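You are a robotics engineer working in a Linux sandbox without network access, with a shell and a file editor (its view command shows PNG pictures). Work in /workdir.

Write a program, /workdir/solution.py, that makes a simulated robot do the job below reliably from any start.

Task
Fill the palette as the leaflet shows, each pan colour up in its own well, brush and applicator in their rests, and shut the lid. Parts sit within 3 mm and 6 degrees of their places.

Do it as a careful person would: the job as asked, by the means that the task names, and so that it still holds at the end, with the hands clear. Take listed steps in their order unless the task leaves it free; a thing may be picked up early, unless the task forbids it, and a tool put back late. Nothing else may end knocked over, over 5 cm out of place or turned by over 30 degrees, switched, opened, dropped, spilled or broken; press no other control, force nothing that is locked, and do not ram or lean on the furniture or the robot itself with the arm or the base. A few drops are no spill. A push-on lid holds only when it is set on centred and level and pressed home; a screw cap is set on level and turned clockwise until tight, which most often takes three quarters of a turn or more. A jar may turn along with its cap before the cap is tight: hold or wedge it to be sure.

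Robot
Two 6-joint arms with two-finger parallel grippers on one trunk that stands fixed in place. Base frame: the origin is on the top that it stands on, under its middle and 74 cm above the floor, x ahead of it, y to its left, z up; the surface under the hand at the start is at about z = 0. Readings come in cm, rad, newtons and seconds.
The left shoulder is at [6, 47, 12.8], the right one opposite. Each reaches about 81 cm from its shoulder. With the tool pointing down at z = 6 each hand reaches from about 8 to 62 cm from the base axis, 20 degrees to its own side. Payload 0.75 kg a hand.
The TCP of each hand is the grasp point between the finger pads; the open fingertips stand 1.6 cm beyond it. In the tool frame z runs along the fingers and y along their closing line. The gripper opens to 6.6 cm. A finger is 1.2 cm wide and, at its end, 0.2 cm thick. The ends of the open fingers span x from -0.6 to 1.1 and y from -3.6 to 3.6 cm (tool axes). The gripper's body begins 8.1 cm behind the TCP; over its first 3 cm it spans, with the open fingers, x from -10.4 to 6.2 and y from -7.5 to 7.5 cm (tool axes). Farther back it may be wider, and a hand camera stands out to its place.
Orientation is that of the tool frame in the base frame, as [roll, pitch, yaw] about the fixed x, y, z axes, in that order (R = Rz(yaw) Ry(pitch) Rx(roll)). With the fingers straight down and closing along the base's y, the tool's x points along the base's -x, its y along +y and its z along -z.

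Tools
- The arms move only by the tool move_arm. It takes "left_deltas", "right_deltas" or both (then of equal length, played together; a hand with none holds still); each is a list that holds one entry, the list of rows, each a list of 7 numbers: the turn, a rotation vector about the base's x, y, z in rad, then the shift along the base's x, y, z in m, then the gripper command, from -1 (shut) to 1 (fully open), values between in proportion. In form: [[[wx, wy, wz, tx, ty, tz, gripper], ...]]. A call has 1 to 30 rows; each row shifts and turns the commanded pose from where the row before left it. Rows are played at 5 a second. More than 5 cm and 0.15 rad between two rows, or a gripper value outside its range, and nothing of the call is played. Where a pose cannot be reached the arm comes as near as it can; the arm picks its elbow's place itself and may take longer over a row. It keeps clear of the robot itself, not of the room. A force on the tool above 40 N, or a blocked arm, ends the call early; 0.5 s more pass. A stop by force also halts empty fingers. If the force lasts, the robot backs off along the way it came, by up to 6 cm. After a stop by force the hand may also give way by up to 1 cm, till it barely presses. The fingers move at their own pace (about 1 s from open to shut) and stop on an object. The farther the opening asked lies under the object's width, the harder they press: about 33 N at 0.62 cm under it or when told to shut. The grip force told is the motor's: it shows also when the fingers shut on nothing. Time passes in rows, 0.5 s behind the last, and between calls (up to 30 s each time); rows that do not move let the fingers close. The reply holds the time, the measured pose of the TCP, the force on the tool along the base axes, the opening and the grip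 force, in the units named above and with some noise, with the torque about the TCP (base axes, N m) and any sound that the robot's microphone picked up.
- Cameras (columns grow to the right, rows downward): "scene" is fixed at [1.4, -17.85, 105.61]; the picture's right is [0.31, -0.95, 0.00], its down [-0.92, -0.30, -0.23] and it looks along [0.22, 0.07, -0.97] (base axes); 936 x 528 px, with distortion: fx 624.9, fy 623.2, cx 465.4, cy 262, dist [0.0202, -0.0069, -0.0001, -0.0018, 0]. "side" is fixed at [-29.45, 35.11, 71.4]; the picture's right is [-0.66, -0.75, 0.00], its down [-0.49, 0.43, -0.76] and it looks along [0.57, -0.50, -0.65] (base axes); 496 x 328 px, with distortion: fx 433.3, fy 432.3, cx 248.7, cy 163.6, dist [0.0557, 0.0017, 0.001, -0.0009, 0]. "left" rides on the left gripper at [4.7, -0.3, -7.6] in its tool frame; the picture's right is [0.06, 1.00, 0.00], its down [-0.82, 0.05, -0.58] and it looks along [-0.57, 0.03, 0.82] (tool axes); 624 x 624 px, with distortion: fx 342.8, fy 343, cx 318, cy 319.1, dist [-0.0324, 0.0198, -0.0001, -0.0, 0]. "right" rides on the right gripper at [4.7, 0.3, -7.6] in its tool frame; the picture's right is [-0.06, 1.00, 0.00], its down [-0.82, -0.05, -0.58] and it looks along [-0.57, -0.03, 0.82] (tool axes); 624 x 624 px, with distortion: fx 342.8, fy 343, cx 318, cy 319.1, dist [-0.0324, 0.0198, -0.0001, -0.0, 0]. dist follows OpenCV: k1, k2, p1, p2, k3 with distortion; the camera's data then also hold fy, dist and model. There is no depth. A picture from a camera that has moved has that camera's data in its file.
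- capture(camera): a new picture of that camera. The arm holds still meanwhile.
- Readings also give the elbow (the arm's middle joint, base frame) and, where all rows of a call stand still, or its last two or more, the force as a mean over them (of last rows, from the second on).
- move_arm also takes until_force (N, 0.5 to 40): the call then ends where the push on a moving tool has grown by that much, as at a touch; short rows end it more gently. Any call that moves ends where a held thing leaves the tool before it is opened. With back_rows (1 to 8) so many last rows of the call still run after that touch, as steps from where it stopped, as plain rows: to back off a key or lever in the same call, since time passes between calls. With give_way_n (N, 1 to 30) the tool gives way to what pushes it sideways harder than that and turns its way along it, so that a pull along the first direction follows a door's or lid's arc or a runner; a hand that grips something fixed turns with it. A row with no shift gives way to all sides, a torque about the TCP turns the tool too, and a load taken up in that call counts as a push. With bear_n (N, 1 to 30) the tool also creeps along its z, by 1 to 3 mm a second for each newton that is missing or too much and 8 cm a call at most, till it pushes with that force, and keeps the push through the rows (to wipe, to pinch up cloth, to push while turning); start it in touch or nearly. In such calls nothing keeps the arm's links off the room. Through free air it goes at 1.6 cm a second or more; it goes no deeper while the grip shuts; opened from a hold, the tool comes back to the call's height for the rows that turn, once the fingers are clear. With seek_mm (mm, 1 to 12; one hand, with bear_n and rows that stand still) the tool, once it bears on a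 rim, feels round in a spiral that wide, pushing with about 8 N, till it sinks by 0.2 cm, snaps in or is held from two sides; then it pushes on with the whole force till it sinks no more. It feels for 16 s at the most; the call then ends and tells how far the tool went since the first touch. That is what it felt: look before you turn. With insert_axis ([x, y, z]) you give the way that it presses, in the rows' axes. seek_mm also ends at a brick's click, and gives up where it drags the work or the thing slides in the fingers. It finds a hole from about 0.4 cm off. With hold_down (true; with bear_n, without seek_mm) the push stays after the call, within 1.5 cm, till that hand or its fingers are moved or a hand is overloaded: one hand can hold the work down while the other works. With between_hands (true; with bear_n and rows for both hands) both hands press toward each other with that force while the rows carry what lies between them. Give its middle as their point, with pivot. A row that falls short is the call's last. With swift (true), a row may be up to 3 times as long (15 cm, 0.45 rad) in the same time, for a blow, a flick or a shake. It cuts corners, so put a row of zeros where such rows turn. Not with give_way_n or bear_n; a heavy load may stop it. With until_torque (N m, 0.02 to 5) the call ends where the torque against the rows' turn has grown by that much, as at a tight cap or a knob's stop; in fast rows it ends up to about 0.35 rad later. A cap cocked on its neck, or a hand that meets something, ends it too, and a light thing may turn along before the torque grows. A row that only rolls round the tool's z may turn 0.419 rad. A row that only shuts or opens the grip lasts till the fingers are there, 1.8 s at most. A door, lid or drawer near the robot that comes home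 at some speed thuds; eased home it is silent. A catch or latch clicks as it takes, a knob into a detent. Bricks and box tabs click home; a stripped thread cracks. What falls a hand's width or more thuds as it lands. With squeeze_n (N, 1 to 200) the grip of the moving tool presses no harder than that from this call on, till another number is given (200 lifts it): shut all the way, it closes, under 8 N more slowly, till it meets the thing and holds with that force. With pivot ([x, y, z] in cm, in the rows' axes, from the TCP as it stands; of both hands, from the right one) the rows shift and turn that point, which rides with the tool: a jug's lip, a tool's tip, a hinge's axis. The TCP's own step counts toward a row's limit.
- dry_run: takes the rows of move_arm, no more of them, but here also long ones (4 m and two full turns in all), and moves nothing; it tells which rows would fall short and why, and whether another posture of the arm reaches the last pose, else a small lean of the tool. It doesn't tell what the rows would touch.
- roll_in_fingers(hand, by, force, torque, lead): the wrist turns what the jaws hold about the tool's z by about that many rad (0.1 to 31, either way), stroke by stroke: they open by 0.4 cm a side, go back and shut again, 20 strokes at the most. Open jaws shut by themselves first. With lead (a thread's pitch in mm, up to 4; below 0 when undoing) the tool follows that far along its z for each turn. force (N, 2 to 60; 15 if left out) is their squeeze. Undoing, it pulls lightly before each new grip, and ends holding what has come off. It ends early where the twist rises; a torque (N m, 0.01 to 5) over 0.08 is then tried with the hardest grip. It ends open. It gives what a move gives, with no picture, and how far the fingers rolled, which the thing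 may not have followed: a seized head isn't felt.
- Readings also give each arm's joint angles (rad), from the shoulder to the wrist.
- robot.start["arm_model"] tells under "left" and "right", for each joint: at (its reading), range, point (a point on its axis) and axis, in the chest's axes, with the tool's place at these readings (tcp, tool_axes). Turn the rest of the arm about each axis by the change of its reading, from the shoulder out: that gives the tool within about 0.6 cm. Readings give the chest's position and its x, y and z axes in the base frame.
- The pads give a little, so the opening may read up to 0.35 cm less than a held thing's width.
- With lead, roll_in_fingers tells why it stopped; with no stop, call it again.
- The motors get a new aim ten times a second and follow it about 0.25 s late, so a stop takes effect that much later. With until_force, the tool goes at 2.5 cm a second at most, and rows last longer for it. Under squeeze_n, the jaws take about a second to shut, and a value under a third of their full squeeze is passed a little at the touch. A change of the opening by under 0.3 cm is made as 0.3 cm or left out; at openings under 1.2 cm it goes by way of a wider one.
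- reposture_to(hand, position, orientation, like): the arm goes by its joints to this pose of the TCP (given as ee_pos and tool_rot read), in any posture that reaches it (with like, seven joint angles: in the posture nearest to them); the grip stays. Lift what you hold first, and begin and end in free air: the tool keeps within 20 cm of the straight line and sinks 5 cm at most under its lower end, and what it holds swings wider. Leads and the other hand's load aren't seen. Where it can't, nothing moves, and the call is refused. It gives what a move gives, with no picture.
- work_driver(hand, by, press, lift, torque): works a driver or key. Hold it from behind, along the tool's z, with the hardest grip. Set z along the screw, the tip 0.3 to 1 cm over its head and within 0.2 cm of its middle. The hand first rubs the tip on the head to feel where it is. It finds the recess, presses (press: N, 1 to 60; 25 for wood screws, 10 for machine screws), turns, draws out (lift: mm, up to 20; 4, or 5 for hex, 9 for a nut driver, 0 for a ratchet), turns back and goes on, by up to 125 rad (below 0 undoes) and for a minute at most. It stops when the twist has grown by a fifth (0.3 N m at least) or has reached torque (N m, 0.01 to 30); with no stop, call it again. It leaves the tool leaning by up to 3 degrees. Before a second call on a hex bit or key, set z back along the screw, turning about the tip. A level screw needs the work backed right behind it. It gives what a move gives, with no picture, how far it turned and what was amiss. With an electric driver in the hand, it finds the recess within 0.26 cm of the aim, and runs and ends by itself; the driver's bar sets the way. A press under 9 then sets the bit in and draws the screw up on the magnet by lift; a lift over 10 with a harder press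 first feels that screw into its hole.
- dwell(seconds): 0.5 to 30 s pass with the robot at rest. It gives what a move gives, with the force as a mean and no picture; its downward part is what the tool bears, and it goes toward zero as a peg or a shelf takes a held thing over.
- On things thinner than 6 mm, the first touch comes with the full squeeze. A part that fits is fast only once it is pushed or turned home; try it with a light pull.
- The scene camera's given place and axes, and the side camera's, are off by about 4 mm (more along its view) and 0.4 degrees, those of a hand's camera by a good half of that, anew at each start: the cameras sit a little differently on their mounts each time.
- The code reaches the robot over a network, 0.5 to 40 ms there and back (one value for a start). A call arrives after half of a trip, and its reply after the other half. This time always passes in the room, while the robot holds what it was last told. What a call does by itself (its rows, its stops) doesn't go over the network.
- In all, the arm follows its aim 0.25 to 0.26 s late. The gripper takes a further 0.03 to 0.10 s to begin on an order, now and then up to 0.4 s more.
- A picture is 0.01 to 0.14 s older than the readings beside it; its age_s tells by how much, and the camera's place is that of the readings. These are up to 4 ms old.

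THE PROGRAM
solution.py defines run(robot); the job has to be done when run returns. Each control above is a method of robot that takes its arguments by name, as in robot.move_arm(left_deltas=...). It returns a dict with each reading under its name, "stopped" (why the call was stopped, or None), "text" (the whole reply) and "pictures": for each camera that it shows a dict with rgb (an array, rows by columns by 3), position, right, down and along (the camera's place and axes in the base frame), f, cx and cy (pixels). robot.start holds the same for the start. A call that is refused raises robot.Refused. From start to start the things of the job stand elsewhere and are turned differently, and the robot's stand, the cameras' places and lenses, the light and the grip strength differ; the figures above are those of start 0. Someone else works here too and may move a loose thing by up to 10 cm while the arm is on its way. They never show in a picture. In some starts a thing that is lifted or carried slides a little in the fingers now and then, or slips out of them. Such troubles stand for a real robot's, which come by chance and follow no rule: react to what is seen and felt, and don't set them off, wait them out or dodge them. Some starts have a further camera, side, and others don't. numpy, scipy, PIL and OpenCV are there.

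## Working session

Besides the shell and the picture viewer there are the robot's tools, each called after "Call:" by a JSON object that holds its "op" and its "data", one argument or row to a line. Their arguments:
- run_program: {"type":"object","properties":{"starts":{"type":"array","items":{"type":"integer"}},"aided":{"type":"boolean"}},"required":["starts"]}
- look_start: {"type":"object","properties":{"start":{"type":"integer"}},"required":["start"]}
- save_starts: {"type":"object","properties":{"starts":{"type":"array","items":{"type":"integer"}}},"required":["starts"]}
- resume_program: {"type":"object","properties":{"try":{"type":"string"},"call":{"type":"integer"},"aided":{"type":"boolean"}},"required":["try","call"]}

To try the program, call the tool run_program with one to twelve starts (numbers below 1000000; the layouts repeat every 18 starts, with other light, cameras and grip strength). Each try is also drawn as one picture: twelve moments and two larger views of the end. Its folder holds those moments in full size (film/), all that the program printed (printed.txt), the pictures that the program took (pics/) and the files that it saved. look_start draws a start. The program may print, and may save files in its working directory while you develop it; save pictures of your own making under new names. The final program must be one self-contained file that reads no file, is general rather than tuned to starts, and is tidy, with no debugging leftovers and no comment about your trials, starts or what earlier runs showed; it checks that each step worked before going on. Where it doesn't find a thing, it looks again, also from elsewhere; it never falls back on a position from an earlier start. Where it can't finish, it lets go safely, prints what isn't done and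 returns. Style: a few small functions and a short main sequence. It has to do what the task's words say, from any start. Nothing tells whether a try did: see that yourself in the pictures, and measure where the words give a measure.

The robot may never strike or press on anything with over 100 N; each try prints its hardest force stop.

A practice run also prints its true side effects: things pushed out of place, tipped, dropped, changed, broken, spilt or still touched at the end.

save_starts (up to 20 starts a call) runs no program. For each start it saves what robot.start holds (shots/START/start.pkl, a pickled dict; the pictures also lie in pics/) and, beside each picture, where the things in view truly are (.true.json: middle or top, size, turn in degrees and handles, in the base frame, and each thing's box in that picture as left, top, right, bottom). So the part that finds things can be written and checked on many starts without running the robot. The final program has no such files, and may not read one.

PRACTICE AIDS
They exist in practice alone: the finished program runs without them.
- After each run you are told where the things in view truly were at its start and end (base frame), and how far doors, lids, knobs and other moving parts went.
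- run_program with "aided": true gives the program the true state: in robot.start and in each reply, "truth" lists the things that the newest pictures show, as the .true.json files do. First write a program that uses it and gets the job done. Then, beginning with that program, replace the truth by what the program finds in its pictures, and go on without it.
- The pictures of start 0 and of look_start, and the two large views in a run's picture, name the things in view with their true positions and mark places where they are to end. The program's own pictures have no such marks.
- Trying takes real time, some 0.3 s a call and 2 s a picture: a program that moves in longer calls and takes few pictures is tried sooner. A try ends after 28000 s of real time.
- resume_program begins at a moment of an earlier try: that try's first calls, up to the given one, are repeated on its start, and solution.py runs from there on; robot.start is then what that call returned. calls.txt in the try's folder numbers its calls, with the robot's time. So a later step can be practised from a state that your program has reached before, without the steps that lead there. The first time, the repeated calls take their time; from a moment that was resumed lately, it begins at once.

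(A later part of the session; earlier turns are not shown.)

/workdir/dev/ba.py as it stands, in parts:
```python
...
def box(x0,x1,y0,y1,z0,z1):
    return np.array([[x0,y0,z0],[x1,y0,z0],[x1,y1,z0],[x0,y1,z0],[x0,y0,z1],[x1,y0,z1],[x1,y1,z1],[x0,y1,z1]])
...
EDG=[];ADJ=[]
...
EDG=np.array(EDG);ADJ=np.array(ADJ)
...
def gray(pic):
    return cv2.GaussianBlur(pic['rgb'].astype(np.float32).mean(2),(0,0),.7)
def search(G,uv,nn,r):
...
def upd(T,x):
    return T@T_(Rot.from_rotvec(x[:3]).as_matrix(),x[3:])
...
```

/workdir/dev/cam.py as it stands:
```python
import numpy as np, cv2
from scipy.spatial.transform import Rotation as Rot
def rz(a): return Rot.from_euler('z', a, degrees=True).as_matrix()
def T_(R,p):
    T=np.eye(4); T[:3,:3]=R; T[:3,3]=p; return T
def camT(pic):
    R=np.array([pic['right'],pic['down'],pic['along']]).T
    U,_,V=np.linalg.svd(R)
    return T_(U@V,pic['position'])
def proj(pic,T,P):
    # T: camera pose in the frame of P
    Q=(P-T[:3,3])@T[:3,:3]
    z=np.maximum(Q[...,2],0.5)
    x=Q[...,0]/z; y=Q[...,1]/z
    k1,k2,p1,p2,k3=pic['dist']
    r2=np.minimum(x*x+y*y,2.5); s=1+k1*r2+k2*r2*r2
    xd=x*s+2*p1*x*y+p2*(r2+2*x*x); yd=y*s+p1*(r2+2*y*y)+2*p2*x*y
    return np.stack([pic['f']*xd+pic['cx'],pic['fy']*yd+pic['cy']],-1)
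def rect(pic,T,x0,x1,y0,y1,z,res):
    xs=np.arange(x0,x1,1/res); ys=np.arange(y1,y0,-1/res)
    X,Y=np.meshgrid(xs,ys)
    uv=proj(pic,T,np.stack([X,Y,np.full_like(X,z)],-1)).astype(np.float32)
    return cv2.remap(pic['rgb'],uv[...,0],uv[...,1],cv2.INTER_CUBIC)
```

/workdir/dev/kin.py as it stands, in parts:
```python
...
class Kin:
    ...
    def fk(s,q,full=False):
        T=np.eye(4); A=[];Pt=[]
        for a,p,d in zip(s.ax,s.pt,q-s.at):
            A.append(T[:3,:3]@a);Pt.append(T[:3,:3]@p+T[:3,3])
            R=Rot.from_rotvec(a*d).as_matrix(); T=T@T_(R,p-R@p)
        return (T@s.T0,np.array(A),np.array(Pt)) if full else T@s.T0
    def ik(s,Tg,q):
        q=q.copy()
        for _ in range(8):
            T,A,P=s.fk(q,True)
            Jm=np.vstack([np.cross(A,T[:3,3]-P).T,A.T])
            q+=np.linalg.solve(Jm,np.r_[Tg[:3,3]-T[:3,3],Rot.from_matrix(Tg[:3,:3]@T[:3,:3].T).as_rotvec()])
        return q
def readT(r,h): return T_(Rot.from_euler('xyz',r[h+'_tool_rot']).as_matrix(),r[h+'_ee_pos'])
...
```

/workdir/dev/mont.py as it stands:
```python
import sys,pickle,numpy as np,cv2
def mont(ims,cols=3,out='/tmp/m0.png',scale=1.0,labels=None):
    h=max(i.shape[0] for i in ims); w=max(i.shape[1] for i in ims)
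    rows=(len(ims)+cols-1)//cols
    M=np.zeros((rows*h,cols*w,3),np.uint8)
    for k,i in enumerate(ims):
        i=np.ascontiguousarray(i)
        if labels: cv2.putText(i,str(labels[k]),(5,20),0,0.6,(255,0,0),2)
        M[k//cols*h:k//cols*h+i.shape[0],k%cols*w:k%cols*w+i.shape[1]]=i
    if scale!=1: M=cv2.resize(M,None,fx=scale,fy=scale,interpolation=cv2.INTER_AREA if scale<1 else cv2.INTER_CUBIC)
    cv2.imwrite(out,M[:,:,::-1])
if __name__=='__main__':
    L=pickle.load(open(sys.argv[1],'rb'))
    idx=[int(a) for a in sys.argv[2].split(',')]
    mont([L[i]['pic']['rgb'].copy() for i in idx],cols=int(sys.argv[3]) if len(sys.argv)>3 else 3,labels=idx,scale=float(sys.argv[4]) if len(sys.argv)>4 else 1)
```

```bash
cd /workdir; grep "palette lid'," runs/005_start1/printed.txt | head -13 | sed 's/cream colour palette//'| cut -c1-110; grep -i "heard" runs/005_start1/printed.txt | cut -c1-100; grep "^right cmd" runs/005_start1/printed.txt | tail -14 | cut -c1-110; cd dev; python3 - <<'EOF'
from kin import *
M=pickle.load(open('../runs/005_start1/moves.pkl','rb'))
er = np.array([22, 35, 0.]); er /= np.linalg.norm(er); et = np.cross([0, 0, 1], er); E=np.array([er,et,[0,0,1]])
f=lambda v:' '.join('%5.1f'%x for x in v)
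out=[]
for k,(h,p,R,g,hold,r) in enumerate(M[3:87]):
    out.append('%2d'%k+f(10*E@(p-[28,-12,8]))+' |'+f(10*E@(np.array(r['right_ee_pos'])-[28,-12,8]))+' |'+f(E@r['right_wrist_force']))
for a,b in zip(out[:42],out[42:]): print(a,'    ',b)
from mont import *
L=pickle.load(open('../runs/005_start1/log.pkl','rb'))
mont([L[i]['pic']['rgb'][:420,250:850] for i in (0,1,9)],3,'/tmp/m0.png')
mont([L[i]['pic']['rgb'] for i in (2,4,8,10,11,12)],3,'/tmp/m1.png',scale=.8)
EOF
```

```text
[('', None, [26.4, -16.6, 1.2]), ('palette lid', 118.5, [27.4, -28.8, 7.7])]
[('', None, [26.4, -16.6, 1.2]), ('palette lid', 107.2, [27.3, -27.5, 8.5])]
[('', None, [26.4, -16.6, 1.2]), ('palette lid', 99.5, [27.2, -26.6, 8.9])]
[('', None, [26.4, -16.6, 1.2]), ('palette lid', 92.2, [27.2, -25.7, 9.2])]
[('', None, [26.4, -16.6, 1.2]), ('palette lid', 85.2, [27.1, -24.7, 9.3])]
[('', None, [26.4, -16.6, 1.2]), ('palette lid', 79.1, [27.0, -23.9, 9.3])]
[('', None, [26.4, -16.6, 1.2]), ('palette lid', 71.9, [26.9, -22.9, 9.2])]
[('', None, [26.4, -16.6, 1.2]), ('palette lid', 64.3, [26.8, -21.9, 9.0])]
[('', None, [26.4, -16.6, 1.2]), ('palette lid', 52.8, [26.7, -20.5, 8.4])]
[('', None, [26.4, -16.6, 1.2]), ('palette lid', 36.8, [26.6, -18.8, 7.2])]
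[('', None, [26.4, -16.6, 1.2]), ('palette lid', 17.1, [26.4, -17.2, 5.1])]
[('', None, [26.4, -16.6, 1.2]), ('palette lid', 7.6, [26.4, -16.8, 3.9])]
[('', None, [26.4, -16.6, 1.2]), ('palette lid', 4.1, [26.4, -16.6, 3.4])]
{'stopped': "stopped in row 6 (right hand): the force on the tool changed by as much as was asked; t
right cmd [ 27.88 -33.54  13.  ] err [-0.41 -0.75 -0.34] rot [-1.11 -0.19 -2.39] F [-4.7, -5.6, 0.4] gap 0.0 N
right cmd [ 27.71 -31.54  13.  ] err [-0.35 -0.59 -0.26] rot [-1.11 -0.25 -2.22] F [-2.9, -3.7, -1.4] gap 0.0 
right cmd [ 27.53 -29.55  13.  ] err [-0.38 -0.69 -0.26] rot [-1.11 -0.25 -2.22] F [-3.0, -4.7, -0.3] gap 0.0 
right cmd [ 27.36 -27.56  13.5 ] err [-0.24 -0.7  -0.38] rot [-1.17 -0.25 -2.22] F [-2.7, -3.6, -2.7] gap 0.0 
right cmd [ 27.18 -25.57  14.  ] err [-0.27 -0.68 -0.31] rot [-1.16 -0.37 -2.22] F [-2.9, -5.7, -1.4] gap 0.0 
right cmd [ 27.01 -23.57  14.5 ] err [-0.28 -0.76 -0.29] rot [-1.27 -0.37 -2.22] F [-2.9, -4.6, -0.9] gap 0.0 
right cmd [ 26.84 -21.58  14.5 ] err [-0.23 -0.77 -0.45] rot [-1.27 -0.37 -2.22] F [-3.2, -4.0, -1.2] gap 0.0 
right cmd [ 26.66 -19.59  14.  ] err [-0.18 -0.82 -0.38] rot [-1.45 -0.33 -2.1 ] F [-2.7, -5.4, -0.5] gap 0.0 
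right cmd [ 26.49 -17.6   13.  ] err [-0.19 -0.79 -0.34] rot [-1.39 -0.38 -2.22] F [-2.3, -4.6, 0.3] gap 0.0 N
right cmd [ 26.31 -15.6   11.  ] err [-0.22 -0.78 -0.44] rot [-1.5  -0.39 -2.22] F [-1.5, -3.9, -0.3] gap 0.0 
right cmd [ 26.14 -13.61   8.  ] err [-0.09 -0.87 -0.37] rot [-1.5  -0.39 -2.1 ] F [-1.9, -4.6, -0.2] gap 0.0 
right cmd [ 26.05 -12.62   6.5 ] err [-0.05 -0.82 -0.38] rot [-1.56 -0.39 -2.22] F [-2.3, -5.5, -0.7] gap 0.0 
right cmd [ 26.05 -12.62   5.5 ] err [ 0.16 -0.37  0.03] rot [-0.78 -0.86 -2.22] F [0.7, 0.0, 2.2] gap 0.0 Non
right cmd [ 26.05 -12.62   3.5 ] err [ 0.13 -0.38  1.25] rot [-0.66 -0.96 -2.22] F [-0.1, 0.3, 3.7] gap 0.0 st
 0  0.0   0.0   0.0 | -2.2  -1.4   4.4 |  0.7  -0.3   2.2      42 -2.0   1.0   0.0 | -5.6   4.0  -6.6 |  0.6   0.6  -2.0
 1  0.0   0.0   0.0 | -2.2  -1.4   3.9 |  0.2  -0.5   2.0      43 -2.0   0.0   0.0 | -5.7   3.1  -6.5 |  1.7   1.0  -1.5
 2  0.0   0.0   0.0 | -2.4  -1.5   3.8 |  0.6  -0.6   2.2      44 -2.0  -1.0   0.0 | -5.2   2.1  -6.6 |  1.5   0.8  -0.5
 3  0.0   0.0   0.0 | -2.5  -1.5   3.6 |  0.2   0.1   0.7      45 -2.0  -2.0   0.0 | -5.1   2.0  -6.5 |  1.5   0.7   0.0
 4  0.0   0.0   0.0 | -2.6  -1.4   3.3 |  0.7  -0.3   1.6      46 -2.0  -3.0   0.0 | -5.0   0.5  -6.1 |  2.6   1.4  -1.4
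 5  0.0   0.0   0.0 | -2.9  -1.2   3.1 |  0.1  -0.5   1.9      47 -2.0  -4.0   0.0 | -5.1   0.4  -6.1 |  2.5   0.9  -1.2
 6  1.0  -0.0   0.0 | -2.8  -1.4   0.9 | -3.7  -0.7   0.7      48 -2.0  -4.0  -1.0 | -5.0  -0.8  -6.2 |  0.5   0.2  -0.4
 7  2.0  -0.0   0.0 | -3.1  -1.1   0.2 | -3.5  -0.4   0.7      49 -2.0  -4.0  -2.0 | -4.2  -0.8  -6.2 |  2.7   1.3  -0.4
 8  3.0  -0.0   0.0 | -2.8  -1.3  -0.9 | -5.9  -0.9   0.0      50 -2.0  -4.0  -3.0 | -3.8  -0.9  -6.2 |  4.1   0.9   0.5
 9  4.0  -0.0   0.0 | -2.7  -1.1  -1.8 | -5.5   0.2   0.1      51 -2.0  -4.0  -4.0 | -3.6  -0.8  -6.6 |  3.9   0.7   0.5
10  5.0  -0.0   0.0 | -1.6  -1.4  -1.8 | -6.1  -0.5   0.1      52 -2.0  -4.0  -5.0 | -3.1  -1.0  -7.0 |  3.0   0.9   1.2
11  6.0  -0.0   0.0 | -0.9  -1.2  -2.0 | -6.4  -0.4  -0.7      53 -2.0  -4.0  -6.0 | -3.0  -1.1  -7.1 |  2.3   0.1   0.9
12  7.0  -0.0   0.0 |  0.0  -1.2  -2.5 | -6.3  -0.4  -0.7      54 -2.0  -4.0  -7.0 | -3.1  -1.1  -7.2 |  2.5  -0.1   0.4
13  8.0  -0.0   0.0 |  1.4  -1.3  -1.3 | -6.0  -0.4  -1.1      55 -2.0  -4.0  -8.0 | -2.6  -1.1  -7.4 |  2.6   0.3   0.4
14  9.0  -0.0   0.0 |  2.8  -1.1  -0.9 | -6.6  -1.1  -0.2      56 -2.0  -4.0  -9.0 | -2.8  -1.3  -8.1 |  0.9   1.4   1.2
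15 10.0  -0.0   0.0 |  3.0  -1.1  -1.5 | -4.2  -0.1  -0.3      57 -2.0  -4.0 -10.0 | -2.9  -1.4  -8.2 | -0.8   0.5   2.2
16  9.0  -0.0   0.0 |  3.6  -1.0  -1.4 | -2.8  -0.4   0.9      58 -2.0  -4.0 -11.0 | -2.2  -1.4  -8.4 |  0.7   0.7   1.0
17  8.0  -0.0   0.0 |  3.8  -1.0  -1.4 | -1.1  -0.8   0.3      59 -2.0  -4.0 -12.0 | -2.1  -1.2  -9.5 |  1.1   0.5   1.9
18  7.0  -0.0   0.0 |  4.2  -0.9  -1.4 |  2.1  -0.7   1.5      60 -2.0  -4.0 -11.0 | -2.1  -1.3  -9.7 |  2.4   1.3   1.8
19  6.0  -0.0   0.0 |  3.2  -0.7  -2.6 |  3.8  -0.7   0.3      61 -2.0  -4.0 -10.0 | -3.4  -1.4  -9.7 | -0.3   0.8   0.9
20  5.0  -0.0   0.0 |  2.9  -0.7  -2.7 |  4.0  -0.8   0.6      62 -2.0  -4.0  -9.0 | -4.2  -1.7  -9.5 | -0.7   0.4   0.1
21  4.0  -0.0   0.0 |  0.7  -0.9  -5.0 |  5.6  -0.8   0.5      63 -2.0  -4.0  -8.0 | -4.5  -1.7  -9.5 |  2.3  -0.7  -0.4
22  3.0  -0.0   0.0 | -0.3  -0.7  -6.5 |  6.4   0.1  -0.8      64 -2.0  -4.0  -7.0 | -4.9  -1.6  -9.8 |  1.1   0.7  -0.6
23  2.0  -0.0   0.0 | -0.4  -0.7  -6.6 |  3.1  -0.9  -1.7      65 -2.0  -4.0  -6.0 | -5.0  -1.6  -9.8 |  2.5  -0.3   0.8
24  1.0  -0.0   0.0 | -0.5  -0.7  -6.6 |  5.7  -0.8  -0.5      66 -2.0  -4.0  -5.0 | -5.8  -1.8  -9.7 |  0.1  -0.0  -1.1
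25  0.0   0.0   0.0 | -2.3  -0.7  -7.7 |  7.4  -0.8  -0.4      67 -2.0  -4.0  -4.0 | -5.8  -1.8  -9.7 |  2.2  -0.0  -0.8
26 -1.0   0.0   0.0 | -2.3  -0.6  -7.7 |  6.8  -0.2  -1.7      68 -2.0  -4.0  -3.0 | -6.4  -1.7  -9.6 |  1.7   0.6  -1.7
27 -2.0   0.0   0.0 | -2.7  -0.6  -7.7 |  6.4  -0.9  -0.1      69 -2.0  -4.0  -2.0 | -6.3  -1.7  -9.5 |  2.3   0.3  -1.8
28 -2.0   1.0   0.0 | -2.9  -0.5  -7.1 |  6.4  -0.1  -1.3      70 -2.0  -4.0  -1.0 | -6.9  -1.8  -9.4 |  2.6   0.7  -2.4
29 -2.0   2.0   0.0 | -3.0  -0.5  -7.0 |  7.5  -0.4  -1.4      71 -2.0  -4.0   0.0 | -7.6  -1.7  -9.1 |  2.4   0.7  -1.8
30 -2.0   3.0   0.0 | -3.4   0.8  -7.2 |  5.9  -0.8  -1.7      72 -2.0  -4.0   1.0 | -8.2  -1.7  -8.9 |  1.8  -0.3  -2.8
31 -2.0   4.0   0.0 | -4.2   2.2  -7.4 |  6.2  -0.6  -1.2      73 -2.0  -4.0   2.0 | -8.5  -1.8  -8.7 | -0.7   0.3  -3.5
32 -2.0   5.0   0.0 | -4.1   3.5  -7.2 |  7.1  -1.2  -0.7      74 -2.0  -4.0  -1.0 | -8.0  -1.8  -8.6 |  0.5  -0.0  -1.8
33 -2.0   6.0   0.0 | -4.2   3.5  -7.1 |  5.3  -0.7  -0.7      75 -2.0  -4.0  -4.0 | -6.2  -1.9  -8.5 |  0.2  -0.5  -1.0
34 -2.0   7.0   0.0 | -4.7   4.4  -7.2 |  4.2  -0.7  -1.8      76 -2.0  -4.0  -7.0 | -4.0  -1.9  -8.6 |  2.5  -0.3   1.1
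35 -2.0   8.0   0.0 | -4.7   4.8  -7.1 |  3.4  -0.5  -1.6      77 -2.0  -4.0 -10.0 | -3.6  -1.9 -10.3 |  1.6  -0.4   1.5
36 -2.0   7.0   0.0 | -4.7   4.8  -7.0 |  3.7  -0.6  -1.1      78 -2.0  -4.0 -13.0 | -3.1  -1.8 -11.5 |  0.5   1.3   2.1
37 -2.0   6.0   0.0 | -4.6   4.9  -6.9 |  5.2  -0.6  -1.0      79 -2.0  -4.0 -16.0 | -3.5  -1.9 -14.7 |  1.4  -0.2   2.7
38 -2.0   5.0   0.0 | -4.9   5.2  -7.0 |  6.4  -0.0  -0.8      80 -2.0  -4.0 -19.0 | -4.0  -1.9 -17.2 |  0.8   0.1   2.1
39 -2.0   4.0   0.0 | -5.0   5.1  -6.9 |  6.0   0.4  -1.0      81 -2.0  -4.0 -22.0 | -3.1  -2.2 -20.2 |  0.3   1.0   1.7
40 -2.0   3.0   0.0 | -5.3   5.1  -6.8 |  3.8   0.1  -1.7      82 -2.0  -4.0 -25.0 | -3.9  -2.0 -23.0 |  1.1   0.7   2.3
41 -2.0   2.0   0.0 | -5.3   5.1  -6.8 |  4.8   0.6  -0.6      83 -2.0  -4.0 -28.0 | -3.3  -2.1 -26.0 |  0.3   0.2   2.6
```

View /tmp/m0.png

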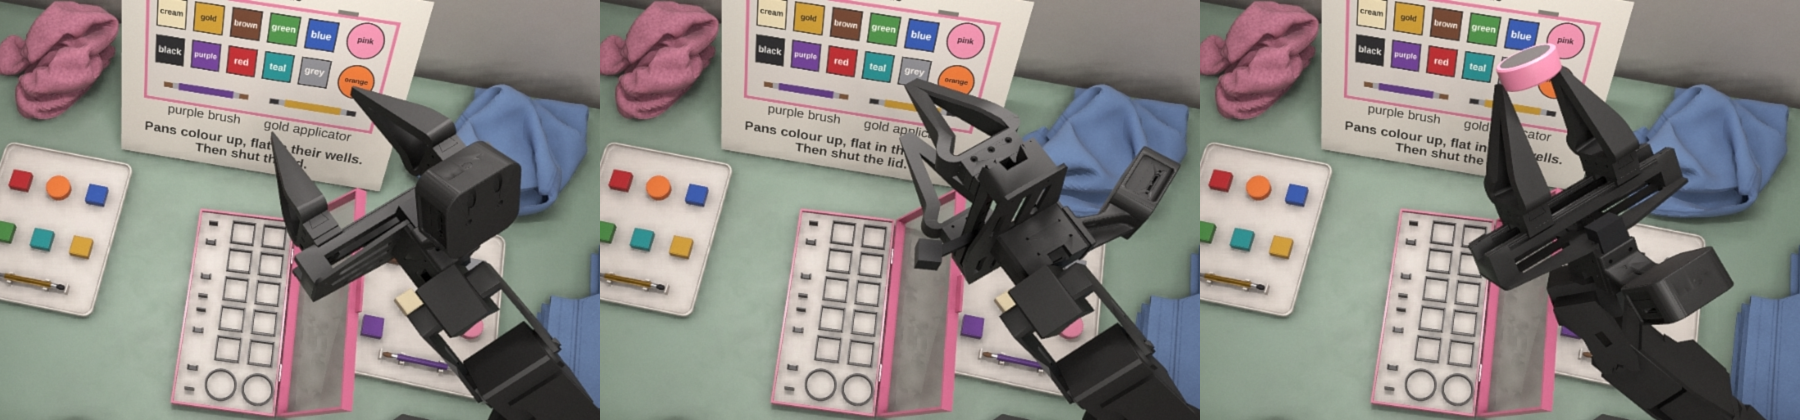

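View /tmp/m1.png

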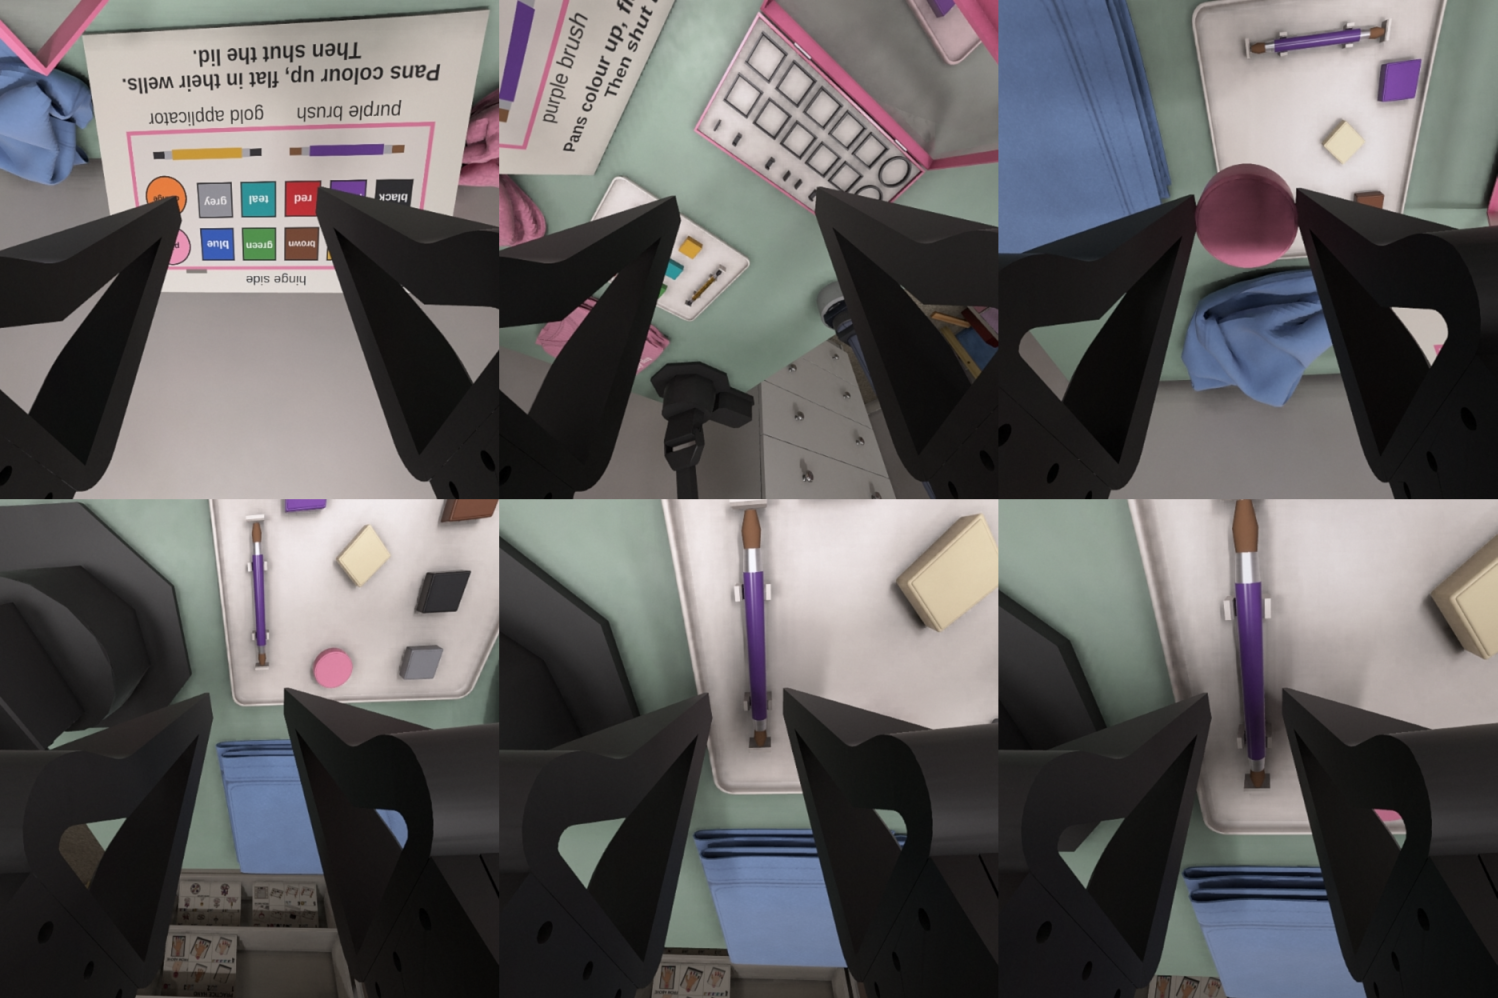

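```bash
cd /workdir/dev; cat > grip.py <<'EOF'
from ba import *
from kin import *
L=pickle.load(open('../runs/005_start1/log.pkl','rb')); st=pickle.load(open('../shots/1/start.pkl','rb')); K=Kin(st,'right')
off=np.radians([0.315,-0.234,0.441,-1.136,1.736,-1.852])
def wedge(s,g):
    return np.array([[x,s*(g/2+y),z] for z,xs,t in ((1.6,(-.3,.95),.2),(-6,(-3.3,3.1),2.9)) for x,y in ((xs[0],0),(xs[1],0),(xs[1],t),(xs[0],t))])
ims=[]
for i in (0,1,9):
    r=L[i]['last']; pic=L[i]['pic']; q=K.ik(readT(r,'right'),np.array(r['right_joint angles'])[J]); T,A,P=K.fk(q+off,True)
    g=r['right_finger_gap']
    S=[wedge(1,g),wedge(-1,g),box(-3,3,-7.5,7.5,-10,-8.1),box(-2.5,2.5,-2,2,-14,-10),box(-11,-6,-2.1,2.1,-13.5,-9.6),box(3.2,6.2,-1,1,-9.5,-7.3),box(-2.5,2.5,-2.5,2.5,-22,-14)]
    im=cv2.resize(np.clip(255*(pic['rgb']/200.)**.7,0,255).astype(np.uint8),None,fx=2,fy=2,interpolation=cv2.INTER_CUBIC)
    for b in S:
        uv=proj(pic,camT(pic),b@T[:3,:3].T+T[:3,3])*2+.5
        for a,c in EDG: cv2.line(im,tuple(uv[a].astype(int)),tuple(uv[c].astype(int)),(255,255,0),1,cv2.LINE_AA)
    ims.append(im[60:760,1000:1640])
mont(ims,3)
# finger corners seen by hand cameras
import glob
for s in (1,):
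    pic=st['pictures']['right']; M=np.linalg.inv(readT(st,'right'))@camT(pic)
    for uv,y in (((193,246),-3.3),((200,276),-3.3),((428,232),3.3),((422,262),3.3),((92,608),-3.3),((555,590),3.3)):
        d=M[:3,:3]@np.r_[cv2.undistortPoints(np.array([[uv]],float),np.array([[pic['f'],0,pic['cx']],[0,pic['fy'],pic['cy']],[0,0,1]]),pic['dist'])[0,0],1]
        o=M[:3,3]+[.22,.14,.17]; print(uv,o+d*(y-o[1])/d[1])
EOF
python3 grip.py
```

```text
(193, 246) [ 1.354 -3.3    1.602]
(200, 276) [ 0.471 -3.3    1.494]
(428, 232) [1.203 3.3   1.999]
(422, 262) [0.163 3.3   2.219]
(92, 608) [-1.184 -3.3   -5.698]
(555, 590) [-0.966  3.3   -5.667]
```

View /tmp/m0.png

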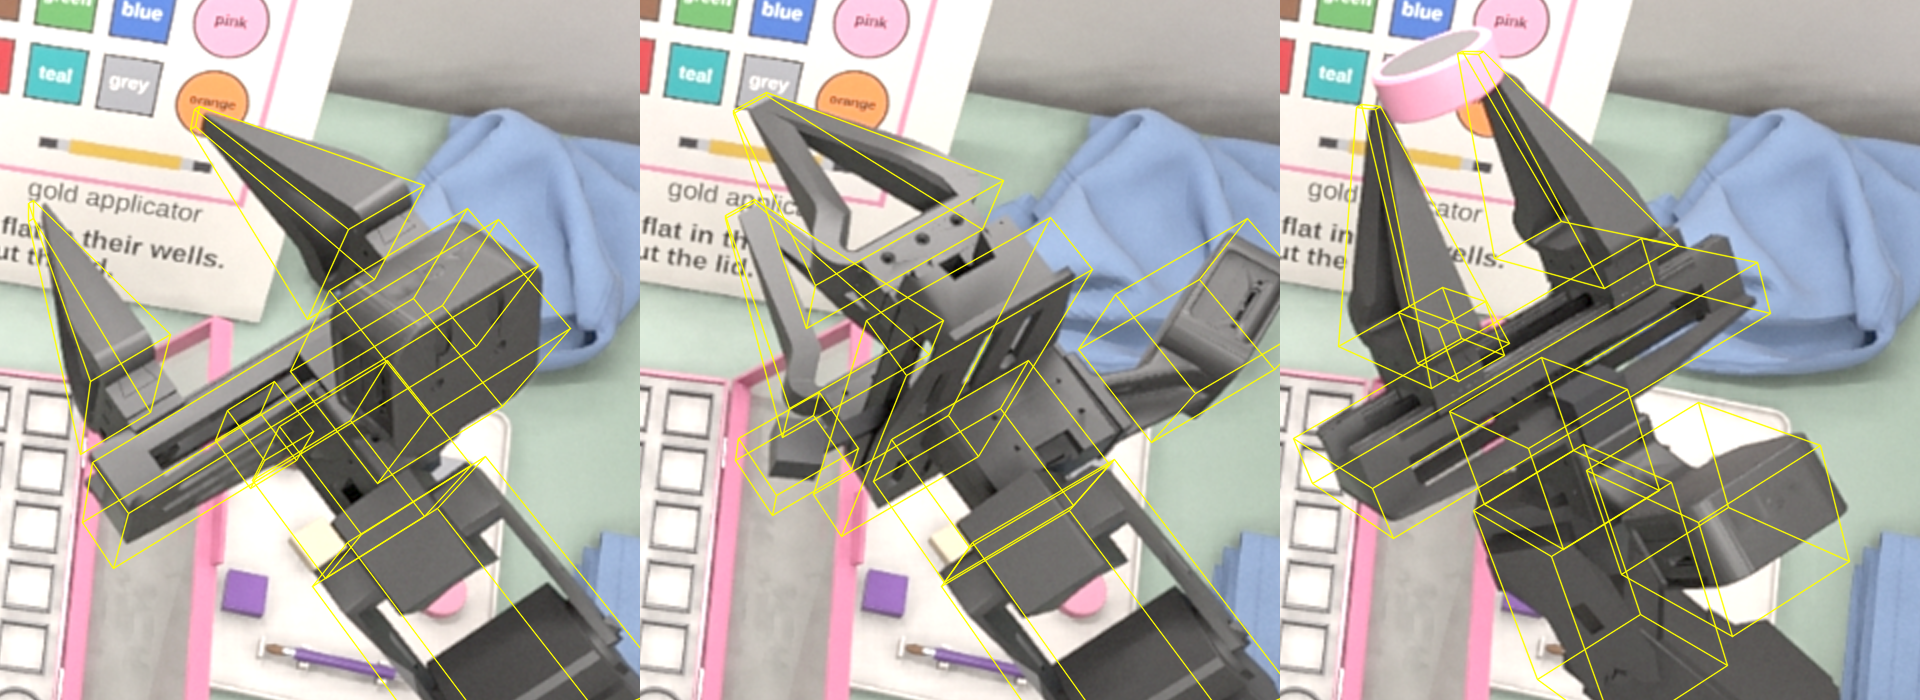

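```bash
cd /workdir/dev; cat > fing.py <<'EOF'
from ba import *
from kin import readT
def wedge(p,s,g,L=3.2):
    xa,xb,t,ka,kb,kt=p
    return np.array([[x,s*(g/2+y),z] for z,xs,tt in ((1.6,(xb,xa),t),(1.6-L,(xb-kb*L,xa+ka*L),t+kt*L)) for x,y in ((xs[0],0),(xs[1],0),(xs[1],tt),(xs[0],tt))])
def samp(pic,T,p,g):
    out=[]
    for s in (-1,1):
        W=wedge(p,s,g); uv=proj(pic,T,W); h=cv2.convexHull(uv.astype(np.float32),returnPoints=False)[:,0]
        for a,b in zip(h,np.roll(h,-1)):
            if a>3 and b>3: continue
            k=int(np.linalg.norm(uv[a]-uv[b])/4)
            d=uv[b]-uv[a]; n=np.array([d[1],-d[0]])/np.linalg.norm(d); n*=np.sign(n@(uv[a]-uv.mean(0)))
            for t in (np.arange(k)+.5)/max(k,1): out.append((s,a,b,t,*n))
    return np.array(out)
def P3(p,g,S):
    W={s:wedge(p,s,g) for s in (-1,1)}
    W=np.where((S[:,0]>0)[:,None,None],W[1][None],W[-1][None]); i=np.arange(len(S))
    return W[i,S[:,1].astype(int)]*(1-S[:,3:4])+W[i,S[:,2].astype(int)]*S[:,3:4]
D=[]
for s in range(18):
    st=pickle.load(open(f'../shots/{s}/start.pkl','rb'))
    for h in ('left','right'):
        pic=st['pictures'][h]; D.append([pic,np.linalg.inv(readT(st,h))@camT(pic),[(pic,6.6)],(s,h)])
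L=pickle.load(open('../runs/003_start1/log.pkl','rb'))
D[3][2]+= [(L[i]['pic'],g) for i,g in ((17,4.99),(18,3.29),(19,1.71),(2,6.6),(6,6.6))]
p=np.array([1.1,-.1,.2,.2,.2,.35]); X=np.zeros((len(D),6))
for r in (14,10,7,4,3,2,2):
    M=[]
    for j,(pic,T,ims,_) in enumerate(D):
        for im,g in ims:
            T1=upd(T,X[j]); S=samp(pic,T1,p,g); uv=proj(pic,T1,P3(p,g,S)); m,ok=search(gray(im),uv,S[:,4:],r); M.append((j,g,S[ok],m[ok]))
    def fun(x):
        X=x[6:].reshape(-1,6)
        return np.concatenate([((proj(D[j][0],upd(D[j][1],X[j]),P3(x[:6],g,S))-m)*S[:,4:]).sum(1) for j,g,S,m in M]+[(X/([.004]*3+[.2]*3)).ravel()*.5])
    from scipy.sparse import lil_matrix
    n=sum(len(m[2]) for m in M); sp=lil_matrix((n+X.size,6+X.size),dtype=int); k=0
    for j,g,S,m in M: sp[k:k+len(S),:6]=1; sp[k:k+len(S),6+6*j:12+6*j]=1; k+=len(S)
    for i in range(X.size): sp[n+i,6+i]=1
    res=least_squares(fun,np.r_[p,X.ravel()],loss='cauchy',f_scale=max(r/4,.7),jac_sparsity=sp,x_scale=np.r_[[.1]*6,np.tile([.004]*3+[.1]*3,len(D))],max_nfev=25)
    p=res.x[:6]; X=res.x[6:].reshape(-1,6); print(r,p,np.median(abs(res.fun[:n])))
E=np.array([np.r_[np.degrees(x[:3]),d[1][:3,:3]@x[3:]] for x,d in zip(X,D)])
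print(E[:8]); print('mean',E[0::2].mean(0),E[1::2].mean(0),'std',E.std(0))
ims=[]
for j,k in ((3,0),(3,2),(3,3),(4,0)):
    pic,T,I,_=D[j]; im=cv2.resize(I[k][0]['rgb'],None,fx=2.5,fy=2.5,interpolation=cv2.INTER_CUBIC)
    for s in (-1,1):
        uv=proj(pic,upd(T,X[j]),wedge(p,s,I[k][1]))*2.5+.75
        for a,c in EDG: cv2.line(im,tuple(np.round(uv[a]).astype(int)),tuple(np.round(uv[c]).astype(int)),(255,255,0),1,cv2.LINE_AA)
    ims.append(im[540:940,330:1230])
mont(ims,2)
EOF
time python3 fing.py
```

```text
14 [ 0.945 -0.116  0.109  0.229  0.179  0.331] 0.9952267422085026
10 [ 0.889 -0.156  0.177  0.229  0.162  0.336] 0.6795208024338855
7 [ 0.877 -0.15   0.192  0.223  0.172  0.352] 0.5071032833900109
4 [ 0.867 -0.154  0.202  0.218  0.168  0.372] 0.38763053585707563
3 [ 0.867 -0.151  0.202  0.215  0.167  0.375] 0.3199754103215693
2 [ 0.865 -0.149  0.195  0.214  0.168  0.382] 0.29942933107331704
2 [ 0.867 -0.146  0.189  0.21   0.168  0.396] 0.2798756891161154
[[-0.082 -0.02   0.053 -0.153 -0.007  0.071]
 [-0.097 -0.109 -0.009 -0.082 -0.113 -0.137]
 [-0.012 -0.036 -0.041  0.048 -0.045 -0.111]
 [ 0.     0.231  0.138 -0.195  0.209 -0.062]
 [-0.051  0.208 -0.064  0.003  0.189 -0.119]
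 [ 0.012 -0.101  0.103  0.043 -0.085  0.01 ]
 [-0.031 -0.147 -0.003 -0.104 -0.139  0.111]
 [ 0.014 -0.169  0.033  0.126 -0.157 -0.095]]
mean [-0.012  0.011 -0.03  -0.008  0.007 -0.009] [ 0.007 -0.02   0.027  0.018 -0.021 -0.029] std [0.085 0.13  0.075 0.132 0.128 0.091]
real	0m12.523s
user	0m11.818s
sys	0m0.420s
```

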